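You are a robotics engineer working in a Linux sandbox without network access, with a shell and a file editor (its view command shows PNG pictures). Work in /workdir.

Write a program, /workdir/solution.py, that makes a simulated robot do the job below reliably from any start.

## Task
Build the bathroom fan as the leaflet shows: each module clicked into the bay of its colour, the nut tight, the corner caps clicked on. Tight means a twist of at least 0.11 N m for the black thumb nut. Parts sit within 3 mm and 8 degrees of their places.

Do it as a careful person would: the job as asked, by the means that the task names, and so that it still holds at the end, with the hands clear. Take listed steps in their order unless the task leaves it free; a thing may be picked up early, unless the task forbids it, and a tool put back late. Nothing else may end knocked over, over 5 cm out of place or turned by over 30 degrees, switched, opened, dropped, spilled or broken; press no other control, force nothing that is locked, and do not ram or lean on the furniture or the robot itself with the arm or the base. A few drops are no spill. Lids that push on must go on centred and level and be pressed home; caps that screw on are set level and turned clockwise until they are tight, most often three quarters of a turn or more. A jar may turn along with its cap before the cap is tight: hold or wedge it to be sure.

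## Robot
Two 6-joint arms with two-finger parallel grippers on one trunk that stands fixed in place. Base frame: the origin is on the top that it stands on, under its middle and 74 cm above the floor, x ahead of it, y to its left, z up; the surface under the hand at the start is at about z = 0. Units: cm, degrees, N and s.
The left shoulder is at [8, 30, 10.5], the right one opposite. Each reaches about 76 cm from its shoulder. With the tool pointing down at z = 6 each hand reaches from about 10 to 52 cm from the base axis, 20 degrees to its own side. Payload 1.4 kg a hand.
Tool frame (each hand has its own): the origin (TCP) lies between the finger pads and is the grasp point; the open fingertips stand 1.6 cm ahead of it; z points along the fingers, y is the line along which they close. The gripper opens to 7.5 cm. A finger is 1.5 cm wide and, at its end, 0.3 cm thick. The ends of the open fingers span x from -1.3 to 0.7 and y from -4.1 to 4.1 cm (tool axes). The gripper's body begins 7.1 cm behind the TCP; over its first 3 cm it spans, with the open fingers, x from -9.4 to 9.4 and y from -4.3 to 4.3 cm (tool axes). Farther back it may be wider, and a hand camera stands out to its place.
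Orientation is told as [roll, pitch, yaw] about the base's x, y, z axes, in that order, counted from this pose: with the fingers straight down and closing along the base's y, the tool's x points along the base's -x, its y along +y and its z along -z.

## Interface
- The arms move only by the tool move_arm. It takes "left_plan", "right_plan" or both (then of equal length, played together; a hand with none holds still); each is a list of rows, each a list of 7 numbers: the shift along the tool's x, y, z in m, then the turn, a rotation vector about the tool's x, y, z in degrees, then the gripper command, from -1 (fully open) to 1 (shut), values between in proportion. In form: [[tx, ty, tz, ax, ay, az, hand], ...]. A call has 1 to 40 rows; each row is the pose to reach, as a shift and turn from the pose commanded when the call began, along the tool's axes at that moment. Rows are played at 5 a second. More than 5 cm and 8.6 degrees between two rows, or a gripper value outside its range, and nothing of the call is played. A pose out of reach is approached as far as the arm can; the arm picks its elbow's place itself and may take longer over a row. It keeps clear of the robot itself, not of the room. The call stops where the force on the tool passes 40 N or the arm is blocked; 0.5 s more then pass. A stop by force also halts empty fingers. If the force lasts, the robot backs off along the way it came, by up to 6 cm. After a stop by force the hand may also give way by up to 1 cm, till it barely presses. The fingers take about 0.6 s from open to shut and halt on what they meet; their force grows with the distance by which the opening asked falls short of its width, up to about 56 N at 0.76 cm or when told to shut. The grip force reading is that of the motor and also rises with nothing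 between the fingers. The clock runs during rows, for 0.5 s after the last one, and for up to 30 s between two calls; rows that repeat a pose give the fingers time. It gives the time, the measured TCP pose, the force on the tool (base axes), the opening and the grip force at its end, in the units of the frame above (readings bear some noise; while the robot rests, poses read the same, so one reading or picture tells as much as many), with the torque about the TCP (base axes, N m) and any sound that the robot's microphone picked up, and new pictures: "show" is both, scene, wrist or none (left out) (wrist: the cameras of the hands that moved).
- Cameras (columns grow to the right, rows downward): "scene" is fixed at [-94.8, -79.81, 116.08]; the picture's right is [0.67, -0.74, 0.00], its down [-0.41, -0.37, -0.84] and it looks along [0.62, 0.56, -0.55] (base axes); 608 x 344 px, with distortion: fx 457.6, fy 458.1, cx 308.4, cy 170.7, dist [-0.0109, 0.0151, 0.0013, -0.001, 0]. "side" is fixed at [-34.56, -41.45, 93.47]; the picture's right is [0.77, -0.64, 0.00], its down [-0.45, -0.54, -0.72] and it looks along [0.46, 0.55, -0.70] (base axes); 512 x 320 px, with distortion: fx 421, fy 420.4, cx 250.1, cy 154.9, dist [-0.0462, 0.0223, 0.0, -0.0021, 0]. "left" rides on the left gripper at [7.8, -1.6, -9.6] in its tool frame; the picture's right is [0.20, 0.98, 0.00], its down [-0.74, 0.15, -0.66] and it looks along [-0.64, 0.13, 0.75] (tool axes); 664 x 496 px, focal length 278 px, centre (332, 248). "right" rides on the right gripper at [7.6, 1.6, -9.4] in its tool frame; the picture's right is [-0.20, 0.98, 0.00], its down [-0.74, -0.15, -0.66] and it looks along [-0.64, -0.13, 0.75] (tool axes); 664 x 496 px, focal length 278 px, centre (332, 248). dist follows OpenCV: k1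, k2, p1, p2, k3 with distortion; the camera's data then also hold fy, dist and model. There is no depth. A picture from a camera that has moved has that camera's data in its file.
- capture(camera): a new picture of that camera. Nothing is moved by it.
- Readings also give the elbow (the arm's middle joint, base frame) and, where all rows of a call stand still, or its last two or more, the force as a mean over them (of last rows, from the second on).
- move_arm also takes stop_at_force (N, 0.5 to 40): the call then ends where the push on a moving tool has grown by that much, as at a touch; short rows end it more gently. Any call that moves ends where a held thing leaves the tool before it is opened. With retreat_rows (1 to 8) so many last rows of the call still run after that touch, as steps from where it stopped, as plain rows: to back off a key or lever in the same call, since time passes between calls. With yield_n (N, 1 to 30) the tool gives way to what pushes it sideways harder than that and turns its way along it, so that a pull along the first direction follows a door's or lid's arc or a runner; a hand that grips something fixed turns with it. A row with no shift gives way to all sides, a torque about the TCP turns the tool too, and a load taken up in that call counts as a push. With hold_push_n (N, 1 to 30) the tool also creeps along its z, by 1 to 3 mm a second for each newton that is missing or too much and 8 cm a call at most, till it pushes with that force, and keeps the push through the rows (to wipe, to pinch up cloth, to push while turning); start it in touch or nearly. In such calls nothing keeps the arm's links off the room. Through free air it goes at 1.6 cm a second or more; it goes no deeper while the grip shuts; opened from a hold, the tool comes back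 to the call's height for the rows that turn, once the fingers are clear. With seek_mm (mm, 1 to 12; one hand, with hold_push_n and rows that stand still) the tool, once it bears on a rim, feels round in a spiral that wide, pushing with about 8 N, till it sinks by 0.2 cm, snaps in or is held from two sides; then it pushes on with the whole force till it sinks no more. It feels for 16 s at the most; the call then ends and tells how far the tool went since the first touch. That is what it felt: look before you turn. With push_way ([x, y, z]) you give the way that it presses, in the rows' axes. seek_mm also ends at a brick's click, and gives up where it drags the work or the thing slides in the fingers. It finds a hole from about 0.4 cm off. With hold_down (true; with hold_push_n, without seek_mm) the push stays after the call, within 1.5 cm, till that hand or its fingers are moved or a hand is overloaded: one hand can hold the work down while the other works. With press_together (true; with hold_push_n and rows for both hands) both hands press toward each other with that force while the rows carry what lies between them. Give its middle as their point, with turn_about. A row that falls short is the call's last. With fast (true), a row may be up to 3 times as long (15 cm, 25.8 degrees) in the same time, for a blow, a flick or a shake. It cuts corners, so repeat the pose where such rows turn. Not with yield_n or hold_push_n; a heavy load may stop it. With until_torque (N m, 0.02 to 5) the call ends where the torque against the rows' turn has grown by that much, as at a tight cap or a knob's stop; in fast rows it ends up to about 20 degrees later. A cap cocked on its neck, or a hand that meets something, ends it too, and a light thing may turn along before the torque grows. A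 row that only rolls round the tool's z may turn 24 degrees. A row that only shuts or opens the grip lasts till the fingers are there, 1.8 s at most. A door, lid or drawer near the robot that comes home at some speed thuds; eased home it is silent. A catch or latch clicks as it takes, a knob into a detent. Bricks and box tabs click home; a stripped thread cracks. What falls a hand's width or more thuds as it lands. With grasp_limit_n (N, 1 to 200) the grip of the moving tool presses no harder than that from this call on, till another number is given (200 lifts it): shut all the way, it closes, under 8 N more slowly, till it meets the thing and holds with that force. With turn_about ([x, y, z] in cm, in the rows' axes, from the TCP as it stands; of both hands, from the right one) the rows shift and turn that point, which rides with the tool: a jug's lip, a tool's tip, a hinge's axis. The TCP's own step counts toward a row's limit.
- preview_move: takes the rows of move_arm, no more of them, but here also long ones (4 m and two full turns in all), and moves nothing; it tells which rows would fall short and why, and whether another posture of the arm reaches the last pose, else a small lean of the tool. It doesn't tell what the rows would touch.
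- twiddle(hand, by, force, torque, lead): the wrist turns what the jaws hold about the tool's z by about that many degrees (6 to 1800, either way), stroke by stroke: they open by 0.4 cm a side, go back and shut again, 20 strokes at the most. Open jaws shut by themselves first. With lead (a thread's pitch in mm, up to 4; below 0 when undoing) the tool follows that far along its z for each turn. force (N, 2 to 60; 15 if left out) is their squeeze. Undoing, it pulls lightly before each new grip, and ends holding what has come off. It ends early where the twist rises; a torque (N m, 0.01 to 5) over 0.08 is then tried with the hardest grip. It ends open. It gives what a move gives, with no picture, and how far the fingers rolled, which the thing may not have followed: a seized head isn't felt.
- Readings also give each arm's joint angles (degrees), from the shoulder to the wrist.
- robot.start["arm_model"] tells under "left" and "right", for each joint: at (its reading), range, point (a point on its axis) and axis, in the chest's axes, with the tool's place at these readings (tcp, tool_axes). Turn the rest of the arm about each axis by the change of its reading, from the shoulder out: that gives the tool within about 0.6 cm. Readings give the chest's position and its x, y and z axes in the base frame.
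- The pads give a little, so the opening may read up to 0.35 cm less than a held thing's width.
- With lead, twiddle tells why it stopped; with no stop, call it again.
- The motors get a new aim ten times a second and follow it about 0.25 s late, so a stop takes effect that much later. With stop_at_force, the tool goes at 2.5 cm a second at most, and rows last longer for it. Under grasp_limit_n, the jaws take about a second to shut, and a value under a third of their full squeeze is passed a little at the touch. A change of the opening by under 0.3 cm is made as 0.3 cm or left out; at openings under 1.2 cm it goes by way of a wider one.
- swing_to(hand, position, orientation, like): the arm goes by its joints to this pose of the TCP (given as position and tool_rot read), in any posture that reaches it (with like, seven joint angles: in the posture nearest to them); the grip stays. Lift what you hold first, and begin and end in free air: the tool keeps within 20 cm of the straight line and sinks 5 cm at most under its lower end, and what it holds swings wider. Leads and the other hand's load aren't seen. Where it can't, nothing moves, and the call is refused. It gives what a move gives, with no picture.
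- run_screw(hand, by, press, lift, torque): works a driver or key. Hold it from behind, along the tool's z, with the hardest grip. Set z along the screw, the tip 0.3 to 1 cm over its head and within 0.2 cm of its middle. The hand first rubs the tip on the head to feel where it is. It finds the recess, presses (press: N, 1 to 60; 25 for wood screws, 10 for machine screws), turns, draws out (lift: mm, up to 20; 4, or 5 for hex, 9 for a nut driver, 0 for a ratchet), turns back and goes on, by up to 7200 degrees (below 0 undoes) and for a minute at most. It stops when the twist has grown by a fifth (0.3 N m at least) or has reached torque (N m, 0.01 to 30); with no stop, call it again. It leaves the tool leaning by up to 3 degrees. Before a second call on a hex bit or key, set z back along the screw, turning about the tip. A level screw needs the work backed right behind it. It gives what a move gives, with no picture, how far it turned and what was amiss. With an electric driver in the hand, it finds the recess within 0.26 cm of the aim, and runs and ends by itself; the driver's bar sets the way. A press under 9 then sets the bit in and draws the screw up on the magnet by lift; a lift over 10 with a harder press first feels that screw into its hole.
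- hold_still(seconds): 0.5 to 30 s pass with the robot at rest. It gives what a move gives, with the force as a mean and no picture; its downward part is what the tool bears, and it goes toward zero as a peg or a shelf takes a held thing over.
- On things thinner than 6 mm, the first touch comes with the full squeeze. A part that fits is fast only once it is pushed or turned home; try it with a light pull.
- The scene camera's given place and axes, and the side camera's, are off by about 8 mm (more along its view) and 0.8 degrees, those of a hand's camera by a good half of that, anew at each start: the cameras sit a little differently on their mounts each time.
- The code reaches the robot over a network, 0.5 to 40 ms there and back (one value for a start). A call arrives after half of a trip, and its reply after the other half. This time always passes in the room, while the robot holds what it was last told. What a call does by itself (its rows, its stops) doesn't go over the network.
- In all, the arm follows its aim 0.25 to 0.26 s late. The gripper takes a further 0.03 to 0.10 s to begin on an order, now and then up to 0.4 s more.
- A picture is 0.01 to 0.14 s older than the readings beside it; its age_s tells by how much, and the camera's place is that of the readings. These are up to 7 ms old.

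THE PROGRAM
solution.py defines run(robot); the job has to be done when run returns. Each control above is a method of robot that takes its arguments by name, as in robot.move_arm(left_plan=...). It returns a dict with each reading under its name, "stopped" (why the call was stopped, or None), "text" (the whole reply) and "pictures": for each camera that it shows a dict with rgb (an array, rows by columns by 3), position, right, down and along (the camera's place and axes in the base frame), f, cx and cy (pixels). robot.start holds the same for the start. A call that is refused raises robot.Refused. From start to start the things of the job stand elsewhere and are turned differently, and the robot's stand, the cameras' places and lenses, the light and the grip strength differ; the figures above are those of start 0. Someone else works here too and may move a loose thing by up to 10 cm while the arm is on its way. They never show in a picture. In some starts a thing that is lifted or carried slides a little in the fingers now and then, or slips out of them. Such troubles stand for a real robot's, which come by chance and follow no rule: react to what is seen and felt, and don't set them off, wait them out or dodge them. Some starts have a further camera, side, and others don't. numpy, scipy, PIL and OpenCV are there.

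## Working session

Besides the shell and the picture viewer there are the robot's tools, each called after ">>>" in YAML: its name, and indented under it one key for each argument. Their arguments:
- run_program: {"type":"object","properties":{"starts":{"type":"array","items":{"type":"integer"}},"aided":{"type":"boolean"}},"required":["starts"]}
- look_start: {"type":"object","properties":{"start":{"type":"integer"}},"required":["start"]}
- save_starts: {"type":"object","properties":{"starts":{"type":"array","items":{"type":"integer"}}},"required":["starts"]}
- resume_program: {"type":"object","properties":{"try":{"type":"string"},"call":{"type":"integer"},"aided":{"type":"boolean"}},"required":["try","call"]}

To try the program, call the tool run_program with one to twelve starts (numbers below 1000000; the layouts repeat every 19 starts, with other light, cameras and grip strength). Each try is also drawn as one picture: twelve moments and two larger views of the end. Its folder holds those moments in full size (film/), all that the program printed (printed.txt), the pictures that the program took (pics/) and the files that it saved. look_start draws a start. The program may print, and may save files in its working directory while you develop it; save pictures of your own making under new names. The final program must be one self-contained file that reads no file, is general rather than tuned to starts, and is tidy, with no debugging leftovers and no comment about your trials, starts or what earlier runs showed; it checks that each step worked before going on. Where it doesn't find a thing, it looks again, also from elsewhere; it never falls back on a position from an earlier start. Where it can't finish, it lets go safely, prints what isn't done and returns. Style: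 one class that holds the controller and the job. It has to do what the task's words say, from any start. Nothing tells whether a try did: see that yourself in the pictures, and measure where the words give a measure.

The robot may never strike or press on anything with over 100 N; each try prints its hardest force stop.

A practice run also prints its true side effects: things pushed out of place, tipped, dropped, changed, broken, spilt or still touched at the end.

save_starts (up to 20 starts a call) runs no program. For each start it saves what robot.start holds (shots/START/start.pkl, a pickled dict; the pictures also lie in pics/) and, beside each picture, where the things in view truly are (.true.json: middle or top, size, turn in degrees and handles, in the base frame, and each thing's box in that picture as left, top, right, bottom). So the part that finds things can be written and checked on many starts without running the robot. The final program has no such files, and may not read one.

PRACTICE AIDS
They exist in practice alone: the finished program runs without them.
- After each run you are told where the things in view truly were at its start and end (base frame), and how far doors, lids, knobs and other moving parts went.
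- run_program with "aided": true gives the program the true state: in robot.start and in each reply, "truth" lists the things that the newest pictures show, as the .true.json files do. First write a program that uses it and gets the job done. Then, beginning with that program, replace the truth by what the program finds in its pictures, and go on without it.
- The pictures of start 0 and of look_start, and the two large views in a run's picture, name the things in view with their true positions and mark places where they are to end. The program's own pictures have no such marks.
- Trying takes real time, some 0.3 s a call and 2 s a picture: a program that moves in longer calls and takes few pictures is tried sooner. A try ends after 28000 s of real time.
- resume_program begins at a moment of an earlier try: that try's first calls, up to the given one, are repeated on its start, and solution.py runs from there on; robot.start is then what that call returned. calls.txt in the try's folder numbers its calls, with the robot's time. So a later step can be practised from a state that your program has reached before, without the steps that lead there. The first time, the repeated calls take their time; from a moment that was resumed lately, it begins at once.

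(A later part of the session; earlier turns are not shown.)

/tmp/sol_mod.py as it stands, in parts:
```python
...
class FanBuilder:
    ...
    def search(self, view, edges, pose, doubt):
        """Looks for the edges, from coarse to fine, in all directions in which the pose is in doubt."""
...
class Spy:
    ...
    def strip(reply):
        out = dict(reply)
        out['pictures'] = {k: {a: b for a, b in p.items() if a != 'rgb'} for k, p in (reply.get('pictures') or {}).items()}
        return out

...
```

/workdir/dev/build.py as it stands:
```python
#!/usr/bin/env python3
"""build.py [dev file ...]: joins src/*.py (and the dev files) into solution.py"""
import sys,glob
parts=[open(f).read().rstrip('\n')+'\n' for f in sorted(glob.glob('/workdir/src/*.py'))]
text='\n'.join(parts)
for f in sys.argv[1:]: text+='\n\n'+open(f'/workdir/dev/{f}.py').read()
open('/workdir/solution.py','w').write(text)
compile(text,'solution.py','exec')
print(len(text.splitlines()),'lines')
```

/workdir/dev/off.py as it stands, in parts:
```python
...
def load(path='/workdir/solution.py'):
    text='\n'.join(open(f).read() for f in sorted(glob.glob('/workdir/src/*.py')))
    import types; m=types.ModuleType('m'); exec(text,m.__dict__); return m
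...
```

```bash
cd /workdir; sed -n 320,470p src/f_job.py
```

```text
        return np.linalg.solve(goal, self.tool(arm) @ arm.load.pose)[2, 3]

    def misfit(self, arm, trouble):
        """A setback after which the arm has to view the housing anew."""
        arm.known, arm.sights = False, 0
        return self.Setback(trouble)

    def aim(self, view, seat):
        """A seat's pose as this view shows it."""
        mark = self.mark()
        fit = self.match(view, mark, mark.pose, self.doubt_about_mark(view) + np.diag([0.1, 0.1, 0.03, 0.2, 0.2, 0.6]) ** 2)
        if fit and fit.share > 0.2 and fit.quality < 0.3:
            raise self.misfit(view.arm, "the housing isn't where it was")
        return (fit.pose if fit and fit.quality > 0.5 else mark.pose) @ np.linalg.solve(mark.seat, seat)

    def line_up(self, arm, seat, height):
        """Holds the part so high over its seat, and gives the seat's pose as it is seen from there."""
        target = self.housing.pose @ seat
        for attempt in range(5):
            lift = height + (1.0 if attempt == 0 else 0)
            reply = self.glide(arm, target @ shift(z=lift) @ np.linalg.inv(arm.load.pose), rocks=10, look=True)
            target = self.aim(self.watch_load(arm, reply), seat)
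            miss = np.linalg.solve(target, self.tool(arm) @ arm.load.pose)
            if attempt and np.hypot(*miss[:2, 3]) < 0.09:
                break
        return target

    def feel_rim(self, arm, target, rim):
        """Touches the rim beside an opening, and so learns what a picture can't tell: how far off the part hangs."""
        load, beside = arm.load, target @ shift(0.5, 0.5)
        self.glide(arm, beside @ shift(z=rim + 0.5) @ np.linalg.inv(load.pose), rocks=6)
        error = rim - 0.05 - self.bear(arm, beside, rim - 0.35, 2)
        ray = load.pose[:3, 3] - arm.mount[:3, 3]
        load.pose = shift(*ray * np.clip(error, -0.5, 0.5) / (ray @ load.pose[:3, 2])) @ load.pose
        self.glide(arm, shift(z=0.8) @ self.tool(arm))

    def work_in(self, arm, target):
        """Lowers the held part on its opening and stirs it till it sinks in; tells how high it is left."""
        shape = KINDS[arm.load.part.kind]
        rim = shape.entry - shape.seat
        height = self.bear(arm, target, rim - 0.35, 2)
        if height > rim + 1:
            raise self.misfit(arm, f"the {arm.load.part.kind} part meets something above its opening")
        for share in (0.5, 1.0):
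            if height > rim - min(0.55, 0.6 * rim):
                height = self.bear(arm, target, rim - 0.2, 3.5, rocks=34, circle=share * shape.stir, swivel=(0.5 + share) * shape.swivel)
        last = rim - 0.3
        while last > height > 0.1:
            last, height = height - 0.1, self.bear(arm, target, max(height - 0.7, 0), 3.5, rocks=8, swivel=shape.swivel / 3)
        return height

    def press_top(self, arm, part):
        """Presses along the middle of a part with the lowest edge of the shut fingers till it clicks."""
        shape, left = KINDS[part.kind], part.left
        self.set_opening(arm, 0)
        for offset in np.outer([0, 0.3, -0.3], shape.half * (np.array(shape.half) == max(shape.half))):
            on_top = shift(*(left.place @ [*offset, shape.top + 0.1, 1])[:3]) @ self.on_tip(left.grasp)
            self.glide(arm, shift(z=1.0) @ on_top)
            self.glide(arm, shift(z=0.4) @ on_top, rocks=10)
            for force in (4, 12, 19, 25, 30):
                if not self.clicked:
                    self.push(arm, on_top, force)
            if self.clicked:
                break
        self.glide(arm, self.above(arm, on_top, 3.0))

    def take_back(self, arm, part):
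        """Grips a part again that was let go of at its seat."""
        self.set_opening(arm, part.left.load.width + 1.2)
        self.glide(arm, part.left.grasp, rocks=8)
        part.fitted = False
        self.grip(arm, part.left.load)

    def put_in(self, arm, part):
        """Takes the held part to its seat, works it in, presses it home and lets go of it."""
        shape, load = KINDS[part.kind], arm.load
        rim = shape.entry - shape.seat
        if not self.carry(arm, self.housing.pose @ part.seat, rim + 3):
            raise self.Setback("no clear way leads to the housing")
        if rim < 0.8:
            self.feel_rim(arm, self.housing.pose @ part.seat, rim)
        for x, y, yaw in carried(turn("z", 45 * (len(part.tried) - 1)), NUDGES) * shape.nudge:
            target = self.line_up(arm, part.seat @ shift(x, y) @ turn("z", yaw), rim + 0.35)
            height, grasp = self.work_in(arm, target), self.tool(arm)
            if height < 0.6 * rim:
                target[:2, 3] = (target + grasp @ load.pose)[:2, 3] / 2
                for force in (9, 14, 19, 24):
                    if shape.clicks and not self.clicked:
                        self.push(arm, target @ np.linalg.inv(load.pose), force, rocks=8)
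                height = height if shape.clicks else self.bear(arm, target, 0, 8)
            if self.clicked or height < min(0.4, 0.4 * rim):
                break
        else:
            raise self.misfit(arm, f"the {part.kind} part doesn't go in")
        part.fitted, part.left = True, Record(place=target, grasp=grasp, load=load)
        self.release(arm)

    # ------------------------------------------------------------------ the nut

    def stroke(self, arm, nut):
        """The longest run of the tool's poses, clockwise, in which the arm can grip the nut and turn it."""
        poses, tilts, widths = self.grasps("nut")
        costs = self.awkwardness(arm, nut.pose @ shift(z=-0.3) @ poses, widths + 1.0, 0.6, nut)
        runs = []
        for tilt in np.unique(tilts):
            ring, fine = np.tile(poses[tilts == tilt], (2, 1, 1))[::-1], np.tile(costs[tilts == tilt] < 5, 2)[::-1]
            for first in range(len(ring) // 2):
                count = int(np.cumprod(fine[first:first + 14]).sum())
                runs.append((count - abs(tilt) / 4, ring[first:first + count]))
        return max(runs, key=lambda run: run[0] * (len(run[1]) > 2))[1]

    def tighten(self, arm, nut):
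        """Turns the nut down stroke by stroke, reading the twist every 10 degrees, till that has grown by enough."""
        self.learn_arm(arm)
        stroke, twists = self.stroke(arm, nut), self.twists
        if len(stroke) < 3:
            raise self.Stuck("the hand has no room to turn the nut")
        width, needed = 2 * KINDS["nut"].radius, (KINDS["nut"].seat - NUT_HOME) / NUT_PITCH * 36
        self.reset_opening(arm, width + 1.0)
        if not self.travel(arm, self.posture_for(arm, self.above(arm, nut.pose @ stroke[0], 2.5))):
            raise self.Setback("no clear way leads to the nut")
        while len(twists) < 1.6 * needed:
            reply = self.glide(arm, nut.pose @ stroke[0], rocks=8, look=True)
            place = self.aim(self.view_of(arm, reply), nut.seat)
            self.glide(arm, place @ stroke[0], rocks=6)
            self.set_opening(arm, 0)
            if abs(arm.width - width + 0.1) > 0.35:
                raise self.Stuck("the nut is no longer on the shaft")
            for angle in np.arange(10, 15 * len(stroke) - 14, 10):
                nut.seat[2, 3] = max(nut.seat[2, 3] - NUT_PITCH / 36, NUT_HOME)
                reply = self.push(arm, place @ turn("z", -angle) @ stroke[0], 3, rocks=0, stride=2.0)
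                twists.append(reply[arm.name + "_ft_torque"][2])
                tight = len(twists) > 10 and np.mean(twists[-2:]) > np.median(twists) + NUT_TORQUE
                if tight:
                    break
            self.push(arm, self.tool(arm), 0, rocks=0)
            self.set_opening(arm, width + 1.0)
            nut.pose = self.housing.pose @ nut.seat
            if tight:
                self.glide(arm, self.above(arm, self.tool(arm), 4.0))
                if len(twists) < 0.8 * needed:
                    raise self.Setback("the nut binds before it is down")
                return
            back = [place @ turn("z", -step) @ stroke[0] for step in np.arange(angle, 0, -10)]
            self.play(arm, self.in_rows(arm, [arm.command, *self.posture_for(arm, np.array(back))]))
        raise self.Stuck("the nut doesn't get tight")

    # ------------------------------------------------------------------ the job

    def recover(self, arm):
        """Brings a hand up into free air, and puts aside what it still holds."""
```

```bash
cd /workdir; cat > dev/rel.py <<'EOF'
import pickle,sys,glob,numpy as np,re
out=[]
for d in sorted(sum([glob.glob(f'/workdir/runs/{r}_start*') for r in sys.argv[1:]],[])):
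    log=pickle.load(open(d+'/log.pkl','rb'))
    for n,(name,kw,r) in enumerate(log[:-3]):
        if isinstance(r,str) or name!='move_arm': continue
        if re.search('heard:.*(snap|click)',r['text']):
            a='left' if 'left_plan' in kw else 'right'
            # find the release: last call before the width grows
            for k in range(n+1,min(n+6,len(log))):
                q=log[k][2]
                if not isinstance(q,str) and a+'_width' in q and q[a+'_width']>r[a+'_width']+0.5:
                    p=log[k-1][2]
                    if isinstance(p,str) or a+'_force' not in p: break
                    out.append((d[-12:],n,r[a+'_position'],p[a+'_force'],p[a+'_ft_torque'],round(r[a+'_width'],1),'pop' in p['text'].partition('heard:')[2] or 'pop' in q['text'].partition('heard:')[2])); break
F=np.array([o[3][2] for o in out]); print(len(out),np.percentile(F,[0,2,10,50,90,100]))
for o in out:
    if o[-1] or o[3][2]<-1: print(o)
near=[o for o in out if np.hypot(o[2][0]-20.4,o[2][1]-25)<2]
print([ (round(o[3][2],1),o[5],o[-1]) for o in near])
EOF
python3 dev/rel.py 051 052 053; grep -n "^STIFFNESS\|^FRICTION" src/a_head.py
```

```text
284 [-3.    -1.404  1.9    3.3    4.6    7.3  ]
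('051_start206', 506, [32.44, 25.43, 9.44], [-1.5, 0.9, -2.6], [-0.01, -0.04, -0.02], 2.7, False)
('051_start209', 437, [25.98, 18.15, 10.64], [0.4, -1.0, -1.9], [-0.04, -0.08, 0.02], 0.0, False)
('052_start211', 499, [20.36, 25.27, 9.59], [-0.5, -0.1, 1.4], [-0.02, 0.08, -0.03], 3.1, True)
('052_start211', 507, [20.53, 25.27, 10.81], [-1.2, 0.3, -2.5], [0.01, -0.01, 0.0], 0.0, False)
('052_start226', 529, [32.38, 24.88, 10.49], [-0.6, -0.6, -1.8], [-0.03, -0.03, 0.0], 0.0, False)
('052_start239', 427, [28.7, 2.83, 9.99], [-3.3, 3.2, -1.9], [-0.06, -0.06, 0.0], 1.7, False)
('053_start221', 468, [20.33, 24.69, 9.55], [0.2, -0.4, 3.5], [0.05, 0.06, 0.03], 3.1, True)
('053_start221', 477, [20.45, 24.77, 10.73], [-2.1, 1.0, -3.0], [0.01, -0.03, -0.02], 0.0, False)
('053_start238', 473, [20.09, 24.56, 9.25], [-1.4, 1.9, 3.6], [-0.02, 0.01, -0.05], 1.7, True)
('053_start238', 475, [20.39, 24.51, 9.41], [-0.6, 1.7, -1.2], [-0.08, -0.02, -0.03], 2.7, False)
[(2.5, 1.7, False), (4.6, 1.7, False), (4.1, 1.7, False), (3.6, 3.1, False), (2.0, 3.1, False), (2.9, 3.1, False), (4.2, 3.1, False), (3.6, 3.1, False), (1.4, 3.1, True), (-2.5, 0.0, False), (3.3, 1.7, False), (2.8, 1.7, False), (5.7, 1.7, False), (4.0, 3.1, False), (1.5, 3.1, False), (3.2, 3.1, False), (2.8, 3.1, False), (3.7, 3.1, False), (2.6, 3.1, False), (5.2, 1.7, False), (3.9, 1.7, False), (3.5, 3.1, True), (-3.0, 0.0, False), (2.6, 1.7, False), (3.8, 1.7, False), (3.1, 3.1, False), (3.6, 1.7, True), (-1.2, 2.7, False)]
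19:STIFFNESS = np.array([80.0, 80.0, 80.0, 10.0, 10.0, 10.0])      # N m per radian
20:FRICTION = 1.5                                                  # what the stiff joints lose of a push
```

```bash
cd /workdir; grep -n "DRAG" -A7 runs/053_start213/dev.txt | cut -c1-150 | head -50
```

```text
539:#475 ===== pick green left cost 1.0 tilt 0 w 0.0 t=863 [13.32 21.82] -> DRAG [-0.52 -3.97  0.  ]
540-#481 green q0.96 n49 off -0.04 -0.08 -0.02 -0.1 -0.0 -0.2
541-#494 survey left [-96. -14. 119.  76.  18. -41.] cam [14. 19. 23.] miss ['green']
542-#494 green q0.98 n61 off -0.49 -0.30 -0.00 0.2 0.1 38.0
543-#494 green q0.97 n60 off -0.49 -0.31 -0.00 0.2 0.1 8.2
544-#494 green q1.00 n62 off -0.49 -0.30 -0.00 0.2 0.1 -21.9
545-#494 green q0.42 n26 off -0.06 -0.39 -0.01 0.0 0.0 -34.9
546-#494 green q0.30 n18 off -1.82 -0.81 -0.00 0.0 0.0 28.8
--
549:#494 ===== pick green left cost 0.9 tilt 0 w 0.0 t=904 [12.76 20.2 ] -> DRAG [-1.53 -3.7   0.  ]
550-#499 green q0.90 n47 off 0.01 -0.04 -0.02 -0.0 -0.0 -0.1
551-#512 survey left [-93. -25. 115.  76.   5.  41.] cam [-3. 21. 24.] miss ['green']
552-#512 green q1.00 n61 off 0.33 0.28 -0.01 -0.0 -0.0 38.0
553-#512 green q1.00 n61 off 0.33 0.28 -0.01 -0.0 -0.0 8.0
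554-#512 green q1.00 n61 off 0.33 0.28 -0.01 -0.0 -0.0 -21.9
555-#512 green q1.00 n61 off 0.33 0.28 -0.01 -0.0 -0.0 -51.9
556-#512 green q0.39 n24 off -0.62 0.50 0.01 0.0 0.0 -43.2
--
559:#512 ===== pick green left cost 0.9 tilt 0 w 0.0 t=941 [11.58 18.78] -> DRAG [-2.44 -3.17  0.  ]
560-#517 green q0.96 n47 off 0.00 -0.05 -0.01 0.1 0.0 -0.1
561-#530 survey left [-71. -22. 111.  81.  -2. -14.] cam [10. 24. 25.] miss ['green']
562-#530 green q0.85 n52 off -0.50 -0.27 -0.01 0.1 0.1 38.5
563-#530 green q0.85 n52 off -0.50 -0.27 -0.01 0.2 0.2 8.6
564-#530 green q0.85 n52 off -0.50 -0.27 -0.01 0.2 0.1 -21.3
565-#530 green q0.46 n28 off -0.76 -0.16 -0.01 0.0 0.0 -37.8
566-#530 green q0.28 n17 off 1.07 -0.41 -0.00 -0.0 -0.0 -27.2
```

```bash
cd /workdir; cat > dev/slips.py <<'EOF'
import pickle,sys,glob,numpy as np,re,os
runs=0
for d in sorted(glob.glob('/workdir/runs/0[345]*_start*')):
    if not os.path.exists(d+'/log.pkl'): continue
    try: log=pickle.load(open(d+'/log.pkl','rb'))
    except Exception: continue
    if len(log)<300 and int(d.split('/')[-1][:3])<47: continue
    runs+=1
    last={}
    for n,(name,kw,r) in enumerate(log):
        if isinstance(r,str) or 'left_width' not in r: continue
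        for a in ('left','right'):
            if name=='move_arm' and a+'_plan' in kw and a in last:
                p=last[a]
                if kw[a+'_plan'][-1][6]==1 and p['g']==1 and p['w']>1 and (r[a+'_width']<p['w']-0.8 or 'leaves' in str(r['stopped']) or 'left the' in str(r['stopped'])):
                    print(d.split('/')[-1],n,'w %.1f->%.1f'%(p['w'],r[a+'_width']),'from',p['p'],'to',r[a+'_position'],'gripped',n-p['n0'],'calls ago at',p['p0'],str(r['stopped'])[:40],r['text'].partition('heard:')[2][:12].strip())
            if name=='move_arm' and a+'_plan' in kw:
                g=kw[a+'_plan'][-1][6]; p=last.get(a)
                new=not(p and p['g']==1 and g==1)
                last[a]=dict(g=g,w=r[a+'_width'],p=r[a+'_position'],n0=n if new else p['n0'],p0=r[a+'_position'] if new else p['p0'])
print(runs)
EOF
python3 dev/slips.py | cut -c1-200
```

```text
035_start105 515 w 1.7->0.0 from [39.02, 16.58, 4.93] to [37.3, 17.7, 16.22] gripped 3 calls ago at [39.13, 16.51, 2.5] stopped in row 7 (left hand): the held t thud
stoppe
035_start107 94 w 4.1->0.0 from [5.7, 57.5, 4.88] to [5.81, 57.38, 7.7] gripped 1 calls ago at [5.7, 57.5, 4.88] stopped in row 4 (left hand): the held t 
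039_start136 303 w 4.1->0.0 from [8.35, 53.44, 6.52] to [26.23, 35.16, 35.65] gripped 3 calls ago at [8.32, 53.67, 4.19] stopped in row 19 (left hand): the held  thud
stoppe
040_start131 426 w 1.7->0.0 from [41.67, 24.59, 4.41] to [39.08, 22.19, 16.17] gripped 3 calls ago at [41.86, 24.63, 2.15] stopped in row 6 (left hand): the held t thud
stoppe
043_start154 78 w 4.1->0.0 from [15.9, 52.46, 6.5] to [20.61, 47.21, 21.18] gripped 3 calls ago at [16.0, 52.71, 4.25] stopped in row 11 (left hand): the held  thud, thud
044_start150 43 w 4.1->3.2 from [13.99, 45.97, 4.34] to [13.84, 45.65, 6.66] gripped 1 calls ago at [13.99, 45.97, 4.34] None 
046_start163 63 w 2.9->0.0 from [51.39, 16.3, 7.05] to [49.38, 13.85, 20.35] gripped 3 calls ago at [51.17, 16.25, 3.31] stopped in row 5 (left hand): the held t thud
stoppe
048_start186 416 w 1.7->0.0 from [32.64, 10.68, 4.79] to [31.84, 12.72, 12.25] gripped 3 calls ago at [32.79, 10.65, 2.46] stopped in row 5 (left hand): the held t 
048_start188 39 w 4.0->0.8 from [14.04, 46.03, 4.39] to [13.94, 45.82, 7.14] gripped 1 calls ago at [14.04, 46.03, 4.39] stopped in row 4 (left hand): the held t 
051_start207 554 w 3.8->0.0 from [27.29, 48.07, 4.27] to [27.37, 48.11, 6.93] gripped 1 calls ago at [27.29, 48.07, 4.27] stopped in row 4 (left hand): the held t 
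158
```

```bash
cd /workdir; python3 dev/build.py; cp -r src src_053; diff <(cat src_048/*.py) <(cat src/*.py) | grep '^>' | cut -c1-170; sed -n 1,75p solution.py
```

```text
1995 lines
> LEAST_BEND = 44.0                                               # with a straighter elbow, the hand is hard to place
>         self.parts = [Record(kind=kind, pose=None, sighting=None, fitted=False, moves=0, looks=0, tried=[],
>     def ease(self, arm, posture):
>         """The leeway, with an elbow that is too straight counted as at its end."""
>         return np.fmin(self.leeway(arm, posture), posture[..., 2] - LEAST_BEND)
> 
>         first = np.argmax(self.ease(arm, postures) > 5, -1)
>         postures = np.array([np.r_[arm.home[0] + arm.side * aside, self.in_plane(arm, out, 44.0, 0.0), 0, 0]
>     def awkwardness(self, arm, poses, width, height, part):
>         postures, lifted = both = self.posture_for(arm, shift(z=[[0], [height]]) @ poses)
>         leeway, ease = self.leeway(arm, both).min(0), self.ease(arm, both).min(0)
>                 own = np.minimum(room.own, self.elbow_room(arm, lifted[ok], opening))
>                 cost[ok] = (np.maximum(9 - ease[ok], 0) * 0.6 + np.abs(postures[ok, 5]) / 90
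>         costs = self.awkwardness(arm, poses, widths + 1.4, 1.5, part) + np.abs(tilts) / 6 + 0.5 * (widths - widths.min())
>             costs = self.awkwardness(holds[0].arm, seat @ grasps, widths + 0.8, shape.entry - shape.seat + 0.6, part)
>                 costs[ok] += self.awkwardness(arm, shift(*share * step) @ poses[ok], np.zeros(ok.sum()), 1.5, part) / (1 + 3 * share)
>         tilts = np.arange(0, 60, 2)
>         options = np.array([twisted(shift(z=height) @ pose, np.r_[0, 0, 0, -tilt * sideways]) for tilt in tilts])
>         postures = self.posture_for(arm, options)
>         if self.leeway(arm, postures).max() < -3:
>         return options[np.argmax(np.minimum(self.ease(arm, postures), 2.5) - 0.3 * tilts)]
>         part.looks += 1
>         if np.any(np.abs(twist_between(place, part.pose)) > [1.3, 1.3, 9, 9, 9, 20 * part.looks]):
>         for tolerance in (1, 1.3, 2, 2.5, 3, 4):
>             if (np.abs(miss) / [0.15, 0.25, 0.15] < tolerance).all():
>         else:
>             raise self.Setback(f"the fingers don't get to the {part.kind} part")
>     @staticmethod
>     def width_error(arm, load):
>         """By how much the opening is off the part's width; the toppled motor may be held by its lugs."""
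>         lugs = 2 * (LUG.middle + LUG.half[0] - KINDS["motor"].radius) * (load.part.kind == "toppled motor")
>         return max(load.width - arm.width, arm.width - load.width - lugs)
> 
>         if self.width_error(arm, load) > 0.3:
>         if self.width_error(arm, load) > 0.35:
>         self.set_opening(arm, max(arm.width, load.width) + 1.0)
>         costs = self.awkwardness(arm, poses @ np.linalg.inv(load.pose), np.full(len(poses), load.width + 1), 2.5, load.part)
>                 break
>         else:
>             self.set_down(arm)
>         load.part.moves += 1
>         costs = self.awkwardness(arm, nut.pose @ shift(z=-0.3) @ poses, widths + 1.0, 0.6, nut)
>         except Exception as trouble:
>             except Exception as trouble:
"""Builds the bathroom fan: motor, impeller, nut, four modules, grille, four caps.

Lengths are in cm, angles in degrees and forces in N. A pose is a 4 x 4 matrix. A twist is a shift and
a rotation vector along the world's axes. A part's origin is the middle of its underside. A posture is
the six joint angles as the motors read them, signed alike for both arms.
"""
import itertools
import re
from types import SimpleNamespace as Record

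import cv2
import numpy as np
from scipy.linalg import block_diag
from scipy.spatial import ConvexHull
from scipy.spatial.transform import Rotation

# The robot.
UPPER_ARM, FOREARM, WRIST, TOOL = 26.4, (-6.0, 24.5), 7.4, (4.4, 0.0, 16.63)
STIFFNESS = np.array([80.0, 80.0, 80.0, 10.0, 10.0, 10.0])      # N m per radian
FRICTION = 1.5                                                  # what the stiff joints lose of a push
LEAST_BEND = 44.0                                               # with a straighter elbow, the hand is hard to place
FULL_OPENING = 7.5
FINGERS_DOWN = np.diag([-1.0, 1.0, -1.0, 1.0])
FINGER_FRONT = np.array([[0.65, 0.25, 1.55], [0.68, 0.72, -1.13], [0.68, 2.25, -4.8]])
FINGER_BACK = np.array([[-0.62, 0.0, 1.5], [-2.2, 0.0, -0.5], [-2.95, 0.0, -2.5], [-3.95, 0.0, -5.0]])
# Balls (x, y, z, radius) that cover a finger, counted from its pad, and the rest of the hand.
FINGER_BALLS = np.array(
    [[0.45, 0.12, 1.35, 0.22], [-0.45, 0.12, 1.3, 0.22], [0.35, 0.2, 0.5, 0.35], [-1.15, 0.2, 0.4, 0.35],
     [0.25, 0.3, -0.5, 0.45], [-1.9, 0.25, -0.55, 0.45], [0.1, 0.5, -1.9, 0.6], [-2.8, 0.3, -1.35, 0.5],
     [-3.6, 0.35, -2.15, 0.6], [-0.2, 0.8, -3.5, 0.95], [-4.85, 0.5, -3.3, 0.75], [-6.3, 0.7, -4.45, 0.9],
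     [-0.3, 1.3, -5.4, 1.25], [-3.0, 1.2, -5.4, 1.25], [-5.6, 1.2, -5.6, 1.25], [-8.5, 1.3, -5.7, 1.25]])
HAND_BALLS = np.array(
    [[x, y, -7.8, 1.5] for x in (-1.0, -4.4, -7.8) for y in (-3.3, 0.0, 3.3)]
    + [[-4.4, 0.0, -11.2, 3.2], [-4.4, 0.0, -14.5, 3.2], [3.0, 0.0, -11.0, 1.6]])
CAMERA_SIZE = 2.3
# Balls on the links: (number of the joint that carries it, x, y, z, radius).
LINK_BALLS = np.array(
    [[1, 0, 0, 8, 3.4], [1, 0, 0, 14, 3.4], [1, 0, 0, 20, 3.6], [2, 0, 0, 0, 4.6], [2, -5.5, 0, 6, 3.8],
     [2, -6, 0, 12, 3.2], [2, -6, 0, 18, 3.2], [2, -6, 0, 24.5, 3.9], [3, 3.5, 0, -3, 3.0],
     [3, 5.5, 0, -7.4, 3.2], [3, 0, 0, -7.4, 3.2]])
# The mast as blocks (x, y, heading, half x, half y, radius, top).
MAST = [(0, 0, 0, 0, 0, 4.5, 5.0), (-0.5, 0, 0, 0, 0, 2.4, 12.0), (-3.0, 0, 0, 0, 0, 2.6, 22.0), (-7.5, 0, 0, 0, 0, 4.0, 70.0)]
BASE_PLATE = (3.6, 10, 0, 0.3)                                  # under an arm: half x, half y, radius, top
# Balls that the robot keeps its hands out of: at the mast's foot, along an arm's base, and on its first links.
FOOT_BALLS = np.array([[-1.0, 0, 2.0, 4.9], [0.5, 0, 3.2, 4.9], [0, 0, 8.5, 3.3]])
BASE_BALLS = np.array([[0.55, y, -6.3, 3.92] for y in np.linspace(-7.6, 7.6, 11)])
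ROOT_BALLS = np.array([[0, 1.6, 0, 0.1, 5.2], [1, 0.6, 0, 27, 6.3]] + [[1, 1 - z / 10, 0, z, 4.15] for z in range(3, 23, 3)])
# What is unknown about an arm: base shift and tilt, joint offsets, sag, camera shift and turn.
ARM_DOUBT = np.array([2.0, 2.0, 1.0, 0.4, 0.4] + [1.0, 1.5, 1.5, 3.0, 2.5, 2.0] + [0.5] * 3
                     + [0.35] * 3 + [0.35] * 3)
PRIOR_DOUBT = np.r_[[30.0] * 3, ARM_DOUBT, ARM_DOUBT]           # the housing's place and heading, and both arms
HOME_DOUBT = 0.3                                                # how well the TCP is read at the start
SPOT_DOUBT = np.diag([0.8, 0.8, 1.5, 2.5, 2.5, 3.0]) ** 2       # about the housing, when spotted by its bays' colours
JOINT_PLAY = np.array([0.17, 0.1, 0.12, 0.18, 0.22, 0.22])

# The map of the table: its corner, its cells along x and y, and their size; the chart has cells of 1 cm.
MAP_CORNER, MAP_SHAPE, CELL = np.array([-36.0, -96.0]), (448, 768), 0.25
CHART = MAP_CORNER + np.moveaxis(np.indices(np.array(MAP_SHAPE) // 4), 0, -1)
LEVELS, TALLEST = (0.0, 3.0, 9.0, 18.0), 28.0
# From the logarithms of red, green and blue to brightness, greenness and warmth.
TINTS = np.array([[1 / 3, 1 / 3, 1 / 3], [-0.5, 1, -0.5], [0.5, 0, -0.5]])

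# The fan. "half" and "radius" give a part's outline, "nip" the height of the fingertips on it, "entry" and "seat" the
# heights of its underside as it meets its opening and when home, "grips" and "folds" the numbers of ways round that
# it can be held and that it fits, and "stir" and "swivel" how widely it is worked in.
PLATE, WELL, BAY_WALL, PIN_TOP, CUP_RIM, PIN = 7.4, 4.6, 7.9, 10.8, 3.6, 6.59
CORNERS = np.array([[-1, -1], [1, -1], [1, 1], [-1, 1]])
BAYS = {"blue": (6.12, 0.0), "black": (-6.12, 0.0), "orange": (0.0, -6.12), "green": (0.0, 6.12)}
ROUND = dict(half=(0, 0), grips=24, folds=12, stir=0.5, swivel=0.0, nudge=(0.3, 0.3, 0), clicks=False)
MODULE = dict(radius=0.0, top=1.7, nip=0.75, entry=7.9, seat=7.4,
              grips=4, folds=2, stir=0.5, swivel=3.0, nudge=(0.25, 0.25, 0), clicks=True)
KINDS = {
    "motor": Record(**dict(ROUND, radius=2.06, top=3.6, nip=2.5, entry=3.5, seat=1.8, folds=2, swivel=5.0, nudge=(0, 0, 12))),
    "impeller": Record(**dict(ROUND, radius=1.61, top=2.4, nip=1.5, entry=9.0, seat=5.5)),
    "nut": Record(**dict(ROUND, radius=1.1, top=1.4, nip=0.4, entry=9.0, seat=8.5, stir=0.8)),
```

>>> run_program:
  starts: [230,231,232,234,235,236,240,241,243,256,271,277]

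```text
start 230: the program ran to its end; ended at 1177 s after 631 calls; force stops 0; side effects: none; picture: runs/054_start230/film.png
truly, at the start (base frame, cm): fan motor middle [15.8, 53.5, 3.6], turned -52.0 degrees; grey impeller middle [31.3, 62.2, 1.2], turned 151.0 degrees; fan grille middle [31.7, 46.1, 1.9], turned -92.0 degrees; green timer module middle [12.1, 13.5, 0.9], turned -39.0 degrees; orange terminal block middle [22.6, -14.6, 0.9], turned 123.0 degrees; black capacitor middle [28.3, 8.7, 0.9], turned 29.0 degrees; blue damp sensor middle [37.8, -8.2, 0.9], turned -156.0 degrees; black thumb nut middle [20.9, 0.3, 0.7], turned 5.0 degrees; grey corner cap middle [41.8, 23.7, 0.7], turned 30.0 degrees; grey corner cap middle [33.7, 13.4, 0.7], turned -75.0 degrees; grey corner cap middle [12.3, 26.0, 0.7], turned -25.0 degrees; grey corner cap middle [37.7, 11.3, 0.7], turned -82.0 degrees; fan carton middle [52.0, -27.0, 8.5], turned -99.0 degrees; fan housing middle [26.5, 25.0, 5.9], turned -90.0 degrees; leaflet middle [56.8, 24.8, 13.3], turned -87.0 degrees
truly, at the end (base frame, cm): fan motor middle [26.5, 24.9, 5.4], turned 88.0 degrees; grey impeller middle [26.5, 24.9, 6.7], turned 21.0 degrees; fan grille middle [26.6, 24.9, 9.5], turned 180.0 degrees; green timer module middle [32.7, 24.9, 8.3], turned -91.0 degrees; grey corner cap middle [33.1, 31.5, 10.5], turned 119.0 degrees; grey corner cap middle [19.9, 18.4, 10.5], turned 165.0 degrees; grey corner cap middle [33.1, 18.3, 10.5], turned 154.0 degrees; fan carton middle [52.0, -27.0, 8.5], turned -99.0 degrees
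The fan is built.

start 231: the program ran to its end; ended at 1130 s after 605 calls; force stops 0; side effects: none; picture: runs/054_start231/film.png
truly, at the start (base frame, cm): grey impeller middle [23.3, 57.9, 1.2], turned 55.0 degrees; fan grille middle [40.6, 49.0, 1.9], turned -6.0 degrees; green timer module middle [23.8, 8.9, 0.9], turned 21.0 degrees; orange terminal block middle [38.2, 4.2, 0.9], turned 93.0 degrees; black capacitor middle [42.5, 18.5, 0.9], turned -95.0 degrees; blue damp sensor middle [21.4, 1.0, 0.9], turned 27.0 degrees; black thumb nut middle [37.1, 11.7, 0.7], turned 70.0 degrees; grey corner cap middle [39.8, -12.5, 0.7], turned 24.0 degrees; grey corner cap middle [38.7, 22.6, 0.7], turned 89.0 degrees; grey corner cap middle [36.4, -8.7, 0.7], turned 159.0 degrees; grey corner cap middle [27.3, -6.8, 0.7], turned 41.0 degrees; fan carton middle [52.1, -27.0, 8.5], turned -99.0 degrees; fan housing middle [26.5, 25.0, 5.9], turned -90.0 degrees; leaflet middle [62.0, 27.1, 13.3], turned -90.0 degrees
truly, at the end (base frame, cm): grey impeller middle [26.3, 25.1, 6.7], turned -39.0 degrees; fan grille middle [26.5, 24.9, 9.5], turned -90.0 degrees; green timer module middle [32.6, 25.0, 8.3], turned -89.0 degrees; black capacitor middle [26.5, 31.2, 8.3], turned 90.0 degrees; grey corner cap middle [33.1, 31.6, 10.5], turned 83.0 degrees; grey corner cap middle [19.9, 31.6, 10.5], turned 58.0 degrees; grey corner cap middle [19.9, 18.4, 10.5], turned -142.0 degrees; grey corner cap middle [33.1, 18.4, 10.5], turned 71.0 degrees; fan carton middle [52.1, -27.0, 8.5], turned -99.0 degrees
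The fan is built.

start 232: the program ran to its end; ended at 1231 s after 653 calls; force stops 0; side effects: none; picture: runs/054_start232/film.png
truly, at the start (base frame, cm): fan motor middle [26.0, 62.7, 3.6], turned 150.0 degrees; grey impeller middle [14.8, 56.6, 1.2], turned -118.0 degrees; fan grille middle [37.6, 46.5, 1.9], turned 48.0 degrees; green timer module middle [13.4, 21.5, 0.9], turned 39.0 degrees; orange terminal block middle [13.5, -13.2, 0.9], turned 91.0 degrees; black capacitor middle [14.9, 12.2, 0.9], turned -15.0 degrees; blue damp sensor middle [6.0, 10.8, 0.9], turned 47.0 degrees; black thumb nut middle [22.9, 11.7, 0.7], turned 54.0 degrees; grey corner cap middle [44.5, 23.6, 0.7], turned 56.0 degrees; grey corner cap middle [39.8, 26.8, 0.7], turned 14.0 degrees; grey corner cap middle [35.9, 8.6, 0.7], turned 48.0 degrees; grey corner cap middle [29.4, 2.6, 0.7], turned 77.0 degrees; fan carton middle [52.0, -27.0, 8.5], turned -99.0 degrees; fan housing middle [26.5, 25.0, 5.9], turned -90.0 degrees; leaflet middle [61.2, 23.3, 13.3], turned -89.0 degrees
truly, at the end (base frame, cm): fan motor middle [26.5, 24.9, 5.4], turned 88.0 degrees; grey impeller middle [26.6, 24.8, 6.7], turned 118.0 degrees; fan grille middle [26.5, 24.9, 9.5], turned 0.0 degrees; green timer module middle [32.6, 24.9, 8.3], turned 91.0 degrees; black capacitor middle [26.5, 31.1, 8.3], turned 90.0 degrees; grey corner cap middle [33.1, 18.3, 10.5], turned 144.0 degrees; grey corner cap middle [33.1, 31.5, 10.5], turned 13.0 degrees; grey corner cap middle [19.9, 18.3, 10.5], turned 50.0 degrees; grey corner cap middle [19.9, 31.5, 10.5], turned 139.0 degrees; fan carton middle [52.0, -27.0, 8.5], turned -99.0 degrees
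The fan is built.

start 234: the program ran to its end; ended at 1246 s after 625 calls; force stops 0; side effects: none; picture: runs/054_start234/film.png
truly, at the start (base frame, cm): fan motor middle [47.3, 57.0, 3.6], turned 3.0 degrees; grey impeller middle [13.0, 69.6, 1.2], turned 15.0 degrees; fan grille middle [31.4, 45.9, 1.9], turned -108.0 degrees; green timer module middle [27.2, 4.3, 0.9], turned 170.0 degrees; orange terminal block middle [40.2, -2.4, 0.9], turned -52.0 degrees; black capacitor middle [18.6, 2.9, 0.9], turned 69.0 degrees; blue damp sensor middle [28.9, -10.1, 0.9], turned -138.0 degrees; black thumb nut middle [23.0, 8.9, 0.7], turned -37.0 degrees; grey corner cap middle [33.5, 4.6, 0.7], turned 16.0 degrees; grey corner cap middle [40.1, 12.6, 0.7], turned -71.0 degrees; grey corner cap middle [33.3, -3.7, 0.7], turned -104.0 degrees; grey corner cap middle [13.8, 7.8, 0.7], turned -6.0 degrees; fan carton middle [52.0, -27.0, 8.5], turned -99.0 degrees; fan housing middle [26.5, 25.0, 5.9], turned -90.0 degrees; leaflet middle [57.2, 15.4, 13.3], turned -90.0 degrees
truly, at the end (base frame, cm): fan motor middle [26.5, 25.0, 5.4], turned -92.0 degrees; grey impeller middle [26.5, 25.1, 6.7], turned -107.0 degrees; fan grille middle [26.5, 25.0, 9.5], turned 180.0 degrees; green timer module middle [32.6, 25.0, 8.3], turned 89.0 degrees; black capacitor middle [26.5, 31.2, 8.3], turned 90.0 degrees; grey corner cap middle [33.1, 18.4, 10.5], turned 19.0 degrees; grey corner cap middle [19.9, 18.4, 10.5], turned -104.0 degrees; grey corner cap middle [33.1, 31.6, 10.5], turned 84.0 degrees; fan carton middle [52.0, -27.0, 8.5], turned -99.0 degrees
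The fan is built.

start 235: the program ran to its end; ended at 1146 s after 603 calls; force stops 0; side effects: none; picture: runs/054_start235/film.png
truly, at the start (base frame, cm): fan motor middle [35.2, 63.9, 3.6], turned -55.0 degrees; grey impeller middle [14.5, 46.1, 1.2], turned -47.0 degrees; fan grille middle [36.1, 49.4, 1.9], turned -84.0 degrees; green timer module middle [37.9, 1.4, 0.9], turned 71.0 degrees; orange terminal block middle [43.2, 32.0, 0.9], turned -102.0 degrees; black capacitor middle [20.8, 4.0, 0.9], turned -171.0 degrees; blue damp sensor middle [24.0, 10.1, 0.9], turned -104.0 degrees; black thumb nut middle [28.4, 3.2, 0.7], turned 28.0 degrees; grey corner cap middle [38.7, -4.2, 0.7], turned 158.0 degrees; grey corner cap middle [34.7, 37.5, 0.7], turned 168.0 degrees; grey corner cap middle [34.0, -1.2, 0.7], turned 93.0 degrees; grey corner cap middle [25.2, -5.8, 0.7], turned 129.0 degrees; fan carton middle [52.0, -27.0, 8.5], turned -99.0 degrees; fan housing middle [26.5, 25.0, 5.9], turned -90.0 degrees; leaflet middle [57.3, 36.7, 13.3], turned -87.0 degrees
truly, at the end (base frame, cm): fan motor middle [26.5, 25.0, 5.4], turned 88.0 degrees; grey impeller middle [26.5, 25.1, 6.7], turned -131.0 degrees; fan grille middle [26.5, 25.0, 9.5], turned 180.0 degrees; green timer module middle [32.7, 25.0, 8.3], turned 90.0 degrees; black capacitor middle [26.5, 31.2, 8.3], turned -90.0 degrees; grey corner cap middle [19.9, 18.4, 10.5], turned -113.0 degrees; grey corner cap middle [33.1, 18.4, 10.5], turned 49.0 degrees; grey corner cap middle [33.1, 31.6, 10.5], turned -141.0 degrees; fan carton middle [52.0, -27.0, 8.5], turned -99.0 degrees
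The fan is built.

start 236: the program ran to its end; ended at 1230 s after 642 calls; force stops 0; side effects: none; picture: runs/054_start236/film.png
truly, at the start (base frame, cm): fan motor middle [15.5, 53.2, 3.6], turned 58.0 degrees; grey impeller middle [22.5, 66.1, 1.2], turned -78.0 degrees; fan grille middle [33.5, 46.5, 1.9], turned -90.0 degrees; green timer module middle [42.2, 30.1, 0.9], turned 152.0 degrees; orange terminal block middle [42.7, 16.1, 0.9], turned -64.0 degrees; black capacitor middle [25.3, 8.0, 0.9], turned 14.0 degrees; blue damp sensor middle [35.0, 9.6, 0.9], turned 173.0 degrees; black thumb nut middle [42.0, 10.0, 0.7], turned -92.0 degrees; grey corner cap middle [40.8, -1.5, 0.7], turned -143.0 degrees; grey corner cap middle [45.2, -1.3, 0.7], turned 90.0 degrees; grey corner cap middle [2.4, 13.4, 0.7], turned -78.0 degrees; grey corner cap middle [28.0, -4.1, 0.7], turned 32.0 degrees; fan carton middle [52.0, -27.0, 8.5], turned -99.0 degrees; fan housing middle [26.5, 25.0, 5.9], turned -90.0 degrees; leaflet middle [56.5, 24.6, 13.3], turned -92.0 degrees
truly, at the end (base frame, cm): grey impeller middle [26.6, 25.0, 6.7], turned -175.0 degrees; fan grille middle [26.5, 24.9, 9.5], turned 180.0 degrees; green timer module middle [32.6, 25.0, 8.3], turned 90.0 degrees; black capacitor middle [26.5, 31.1, 8.3], turned 89.0 degrees; grey corner cap middle [33.1, 31.6, 10.5], turned -84.0 degrees; grey corner cap middle [33.1, 18.4, 10.5], turned 89.0 degrees; grey corner cap middle [19.9, 18.4, 10.5], turned -77.0 degrees; fan carton middle [52.0, -27.0, 8.5], turned -99.0 degrees
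The fan is built.

start 240: the program ran to its end; ended at 1191 s after 631 calls; force stops 0; side effects: none; picture: runs/054_start240/film.png
truly, at the start (base frame, cm): fan motor middle [2.7, 43.3, 3.6], turned 60.0 degrees; grey impeller middle [21.3, 65.5, 1.2], turned -146.0 degrees; fan grille middle [33.5, 47.1, 1.9], turned -91.0 degrees; green timer module middle [27.9, 3.3, 0.9], turned -4.0 degrees; orange terminal block middle [29.6, -2.6, 0.9], turned -132.0 degrees; black capacitor middle [40.7, 28.9, 0.9], turned 172.0 degrees; blue damp sensor middle [28.9, 7.8, 0.9], turned -152.0 degrees; black thumb nut middle [40.3, 22.5, 0.7], turned 67.0 degrees; grey corner cap middle [36.6, 11.5, 0.7], turned 163.0 degrees; grey corner cap middle [39.3, 4.9, 0.7], turned -27.0 degrees; grey corner cap middle [21.1, -3.3, 0.7], turned 113.0 degrees; grey corner cap middle [35.7, -2.0, 0.7], turned 62.0 degrees; fan carton middle [52.1, -26.8, 8.5], turned -99.0 degrees; fan housing middle [26.5, 25.0, 5.9], turned -90.0 degrees; leaflet middle [57.4, 26.8, 13.3], turned -85.0 degrees
truly, at the end (base frame, cm): fan motor middle [26.5, 25.0, 5.4], turned -92.0 degrees; grey impeller middle [26.5, 24.9, 6.7], turned 119.0 degrees; fan grille middle [26.5, 25.0, 9.5], turned -180.0 degrees; green timer module middle [32.6, 25.0, 8.3], turned -91.0 degrees; orange terminal block middle [20.3, 25.0, 8.3], turned -90.0 degrees; black capacitor middle [26.5, 31.2, 8.3], turned -90.0 degrees; grey corner cap middle [19.9, 31.6, 10.5], turned -76.0 degrees; grey corner cap middle [33.1, 31.6, 10.5], turned 93.0 degrees; grey corner cap middle [19.9, 18.4, 10.5], turned 144.0 degrees; grey corner cap middle [33.1, 18.4, 10.5], turned 123.0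 degrees
The fan is built.

start 241: the program ran to its end; ended at 1400 s after 705 calls; force stops 0; side effects: none; picture: runs/054_start241/film.png
truly, at the start (base frame, cm): fan motor middle [17.6, 46.6, 3.6], turned 41.0 degrees; grey impeller middle [30.9, 64.9, 1.2], turned 89.0 degrees; fan grille middle [34.6, 47.9, 1.9], turned 81.0 degrees; green timer module middle [17.4, -9.5, 0.9], turned 92.0 degrees; orange terminal block middle [23.4, 10.9, 0.9], turned 4.0 degrees; black capacitor middle [40.2, 23.4, 0.9], turned 162.0 degrees; blue damp sensor middle [35.9, 7.5, 0.9], turned -141.0 degrees; black thumb nut middle [7.3, 13.7, 0.7], turned -77.0 degrees; grey corner cap middle [28.9, 10.9, 0.7], turned 83.0 degrees; grey corner cap middle [39.0, -16.4, 0.7], turned 92.0 degrees; grey corner cap middle [11.7, -2.9, 0.7], turned 74.0 degrees; grey corner cap middle [21.6, 5.9, 0.7], turned 178.0 degrees; fan carton middle [52.1, -26.9, 8.5], turned -99.0 degrees; fan housing middle [26.5, 25.0, 5.9], turned -90.0 degrees; leaflet middle [61.8, 12.9, 13.3], turned -90.0 degrees
truly, at the end (base frame, cm): fan motor middle [26.5, 25.0, 5.4], turned -92.0 degrees; grey impeller middle [26.4, 25.0, 6.7], turned -5.0 degrees; fan grille middle [26.5, 25.0, 9.5], turned 0.0 degrees; green timer module middle [32.7, 25.0, 8.3], turned 91.0 degrees; blue damp sensor middle [26.5, 18.8, 8.3], turned -90.0 degrees; grey corner cap middle [33.1, 31.6, 10.5], turned 114.0 degrees; grey corner cap middle [33.1, 18.4, 10.5], turned 124.0 degrees; grey corner cap middle [19.9, 18.4, 10.5], turned 104.0 degrees; fan carton middle [52.0, -25.9, 8.5], turned -106.0 degrees
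Setback: the nut part has moved
Setback: the blue part has moved
Setback: the cap part isn't where it was
The fan is built.

start 243: the program ran to its end; ended at 1289 s after 668 calls; force stops 0; side effects: none; picture: runs/054_start243/film.png
truly, at the start (base frame, cm): fan motor middle [16.0, 47.2, 3.6], turned 169.0 degrees; grey impeller middle [24.6, 67.5, 1.2], turned 178.0 degrees; fan grille middle [33.9, 47.7, 1.9], turned -64.0 degrees; green timer module middle [29.6, -4.4, 0.9], turned -41.0 degrees; orange terminal block middle [45.1, -6.4, 0.9], turned -93.0 degrees; black capacitor middle [9.4, 18.0, 0.9], turned -149.0 degrees; blue damp sensor middle [32.7, 10.5, 0.9], turned -165.0 degrees; black thumb nut middle [22.9, -2.2, 0.7], turned -72.0 degrees; grey corner cap middle [15.9, 24.5, 0.7], turned 177.0 degrees; grey corner cap middle [31.5, 6.4, 0.7], turned -10.0 degrees; grey corner cap middle [24.2, 11.1, 0.7], turned 27.0 degrees; grey corner cap middle [22.6, 1.9, 0.7], turned -155.0 degrees; fan carton middle [52.1, -26.9, 8.5], turned -99.0 degrees; fan housing middle [26.5, 25.0, 5.9], turned -90.0 degrees; leaflet middle [58.8, 23.3, 13.3], turned -93.0 degrees
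truly, at the end (base frame, cm): fan motor middle [26.5, 25.0, 5.4], turned 88.0 degrees; grey impeller middle [26.6, 25.0, 6.7], turned 84.0 degrees; fan grille middle [26.6, 25.1, 9.5], turned -90.0 degrees; green timer module middle [32.7, 25.1, 8.3], turned -90.0 degrees; black capacitor middle [26.5, 31.2, 8.3], turned -90.0 degrees; grey corner cap middle [33.1, 31.7, 10.5], turned -63.0 degrees; grey corner cap middle [33.2, 18.5, 10.5], turned -40.0 degrees; grey corner cap middle [20.0, 18.4, 10.5], turned 27.0 degrees; fan carton middle [52.1, -26.9, 8.5], turned -99.0 degrees
Setback: the orange part has moved
Setback: the cap part isn't where it was
The fan is built.

start 256: the program ran to its end; ended at 1339 s after 685 calls; force stops 0; side effects: none; picture: runs/054_start256/film.png
truly, at the start (base frame, cm): fan motor middle [53.2, -36.2, 3.6], turned 152.0 degrees; grey impeller middle [55.3, -62.8, 1.2], turned 67.0 degrees; fan grille middle [33.2, -52.5, 1.9], turned -43.0 degrees; green timer module middle [20.8, -13.2, 0.9], turned 178.0 degrees; orange terminal block middle [39.0, -17.7, 0.9], turned 36.0 degrees; black capacitor middle [33.0, -16.5, 0.9], turned -42.0 degrees; blue damp sensor middle [12.4, -20.8, 0.9], turned 22.0 degrees; black thumb nut middle [12.4, -34.4, 0.7], turned -91.0 degrees; grey corner cap middle [26.3, -14.8, 0.7], turned -145.0 degrees; grey corner cap middle [14.8, -15.0, 0.7], turned 142.0 degrees; grey corner cap middle [24.4, -9.1, 0.7], turned -22.0 degrees; grey corner cap middle [29.5, -6.7, 0.7], turned 128.0 degrees; leaflet middle [1.3, -53.2, 13.3], turned 134.0 degrees; fan housing middle [27.2, -29.3, 5.9], turned 135.0 degrees
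truly, at the end (base frame, cm): fan motor middle [27.2, -29.4, 5.4], turned 133.0 degrees; grey impeller middle [27.2, -29.5, 6.7], turned 79.0 degrees; fan grille middle [27.3, -29.3, 9.5], turned -45.0 degrees; grey corner cap middle [17.9, -29.4, 10.5], turned 97.0 degrees; grey corner cap middle [27.2, -20.0, 10.5], turned -37.0 degrees; grey corner cap middle [36.5, -29.4, 10.5], turned 82.0 degrees; leaflet middle [1.3, -53.2, 13.3], turned 134.0 degrees; fan housing middle [27.2, -29.4, 5.9], turned 135.0 degrees
Setback: the hand was stopped
The fan is built.

start 271: the program ran to its end; ended at 1291 s after 654 calls; force stops 0; side effects: none; picture: runs/054_start271/film.png
truly, at the start (base frame, cm): fan motor middle [41.9, 17.9, 3.6], turned -4.0 degrees; grey impeller middle [58.2, 11.9, 1.2], turned 118.0 degrees; fan grille middle [57.7, -9.8, 1.9], turned 106.0 degrees; green timer module middle [21.4, 14.5, 0.9], turned 44.0 degrees; orange terminal block middle [29.8, -16.4, 0.9], turned -96.0 degrees; black capacitor middle [48.3, 5.0, 0.9], turned 67.0 degrees; blue damp sensor middle [4.5, 12.6, 0.9], turned -131.0 degrees; black thumb nut middle [11.8, 11.8, 0.7], turned 9.0 degrees; grey corner cap middle [4.3, -8.2, 0.7], turned -164.0 degrees; grey corner cap middle [40.2, -9.0, 0.7], turned 107.0 degrees; grey corner cap middle [21.6, 1.4, 0.7], turned -103.0 degrees; grey corner cap middle [16.2, 24.3, 0.7], turned -117.0 degrees; leaflet middle [37.3, -34.8, 13.3], turned -178.0 degrees; fan housing middle [35.0, 3.5, 5.9], turned 180.0 degrees
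truly, at the end (base frame, cm): fan motor middle [35.0, 3.5, 5.4], turned -2.0 degrees; grey impeller middle [35.0, 3.4, 6.7], turned 116.0 degrees; fan grille middle [35.0, 3.4, 9.5], turned 180.0 degrees; green timer module middle [35.0, -2.7, 8.3], turned 0.0 degrees; orange terminal block middle [35.0, 9.6, 8.3], turned 180.0 degrees; black capacitor middle [41.1, 3.4, 8.3], turned -180.0 degrees; blue damp sensor middle [28.8, 3.5, 8.3], turned -180.0 degrees; black thumb nut middle [35.0, 3.5, 8.6], turned 133.0 degrees; grey corner cap middle [41.6, -3.2, 10.5], turned -45.0 degrees; grey corner cap middle [41.6, 10.0, 10.5], turned 104.0 degrees; grey corner cap middle [28.4, 10.1, 10.5], turned -101.0 degrees; grey corner cap middle [28.4, -3.1, 10.5], turned -57.0 degrees; leaflet middle [37.3, -34.8, 13.3], turned -178.0 degrees
The fan is built.

start 277: the program ran to its end; ended at 1832 s after 586 calls; force stops 0; side effects: none; picture: runs/054_start277/film.png
truly, at the start (base frame, cm): fan motor middle [44.3, 19.3, 3.6], turned 59.0 degrees; grey impeller middle [51.2, 16.6, 1.2], turned -158.0 degrees; fan grille middle [58.8, -4.8, 1.9], turned -170.0 degrees; green timer module middle [37.4, 16.4, 0.9], turned -43.0 degrees; blue damp sensor middle [1.9, 9.3, 0.9], turned 100.0 degrees; black thumb nut middle [23.6, 21.2, 0.7], turned 52.0 degrees; grey corner cap middle [41.4, -11.0, 0.7], turned 165.0 degrees; fan housing middle [35.0, 3.5, 5.9], turned -180.0 degrees
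truly, at the end (base frame, cm): fan motor middle [34.9, 3.4, 5.4], turned -1.0 degrees; grey impeller middle [41.2, 20.0, 1.2], turned -178.0 degrees; fan grille middle [58.8, -4.8, 1.9], turned -170.0 degrees; blue damp sensor middle [1.9, 9.3, 0.9], turned 100.0 degrees; fan carton middle [-17.0, -22.0, 8.5], turned 171.0 degrees
Setback: the arm was stopped on its way
Stopped: there were too many setbacks
Not done: impeller, nut, blue, black, orange, green, grille, cap, cap, cap, cap
```

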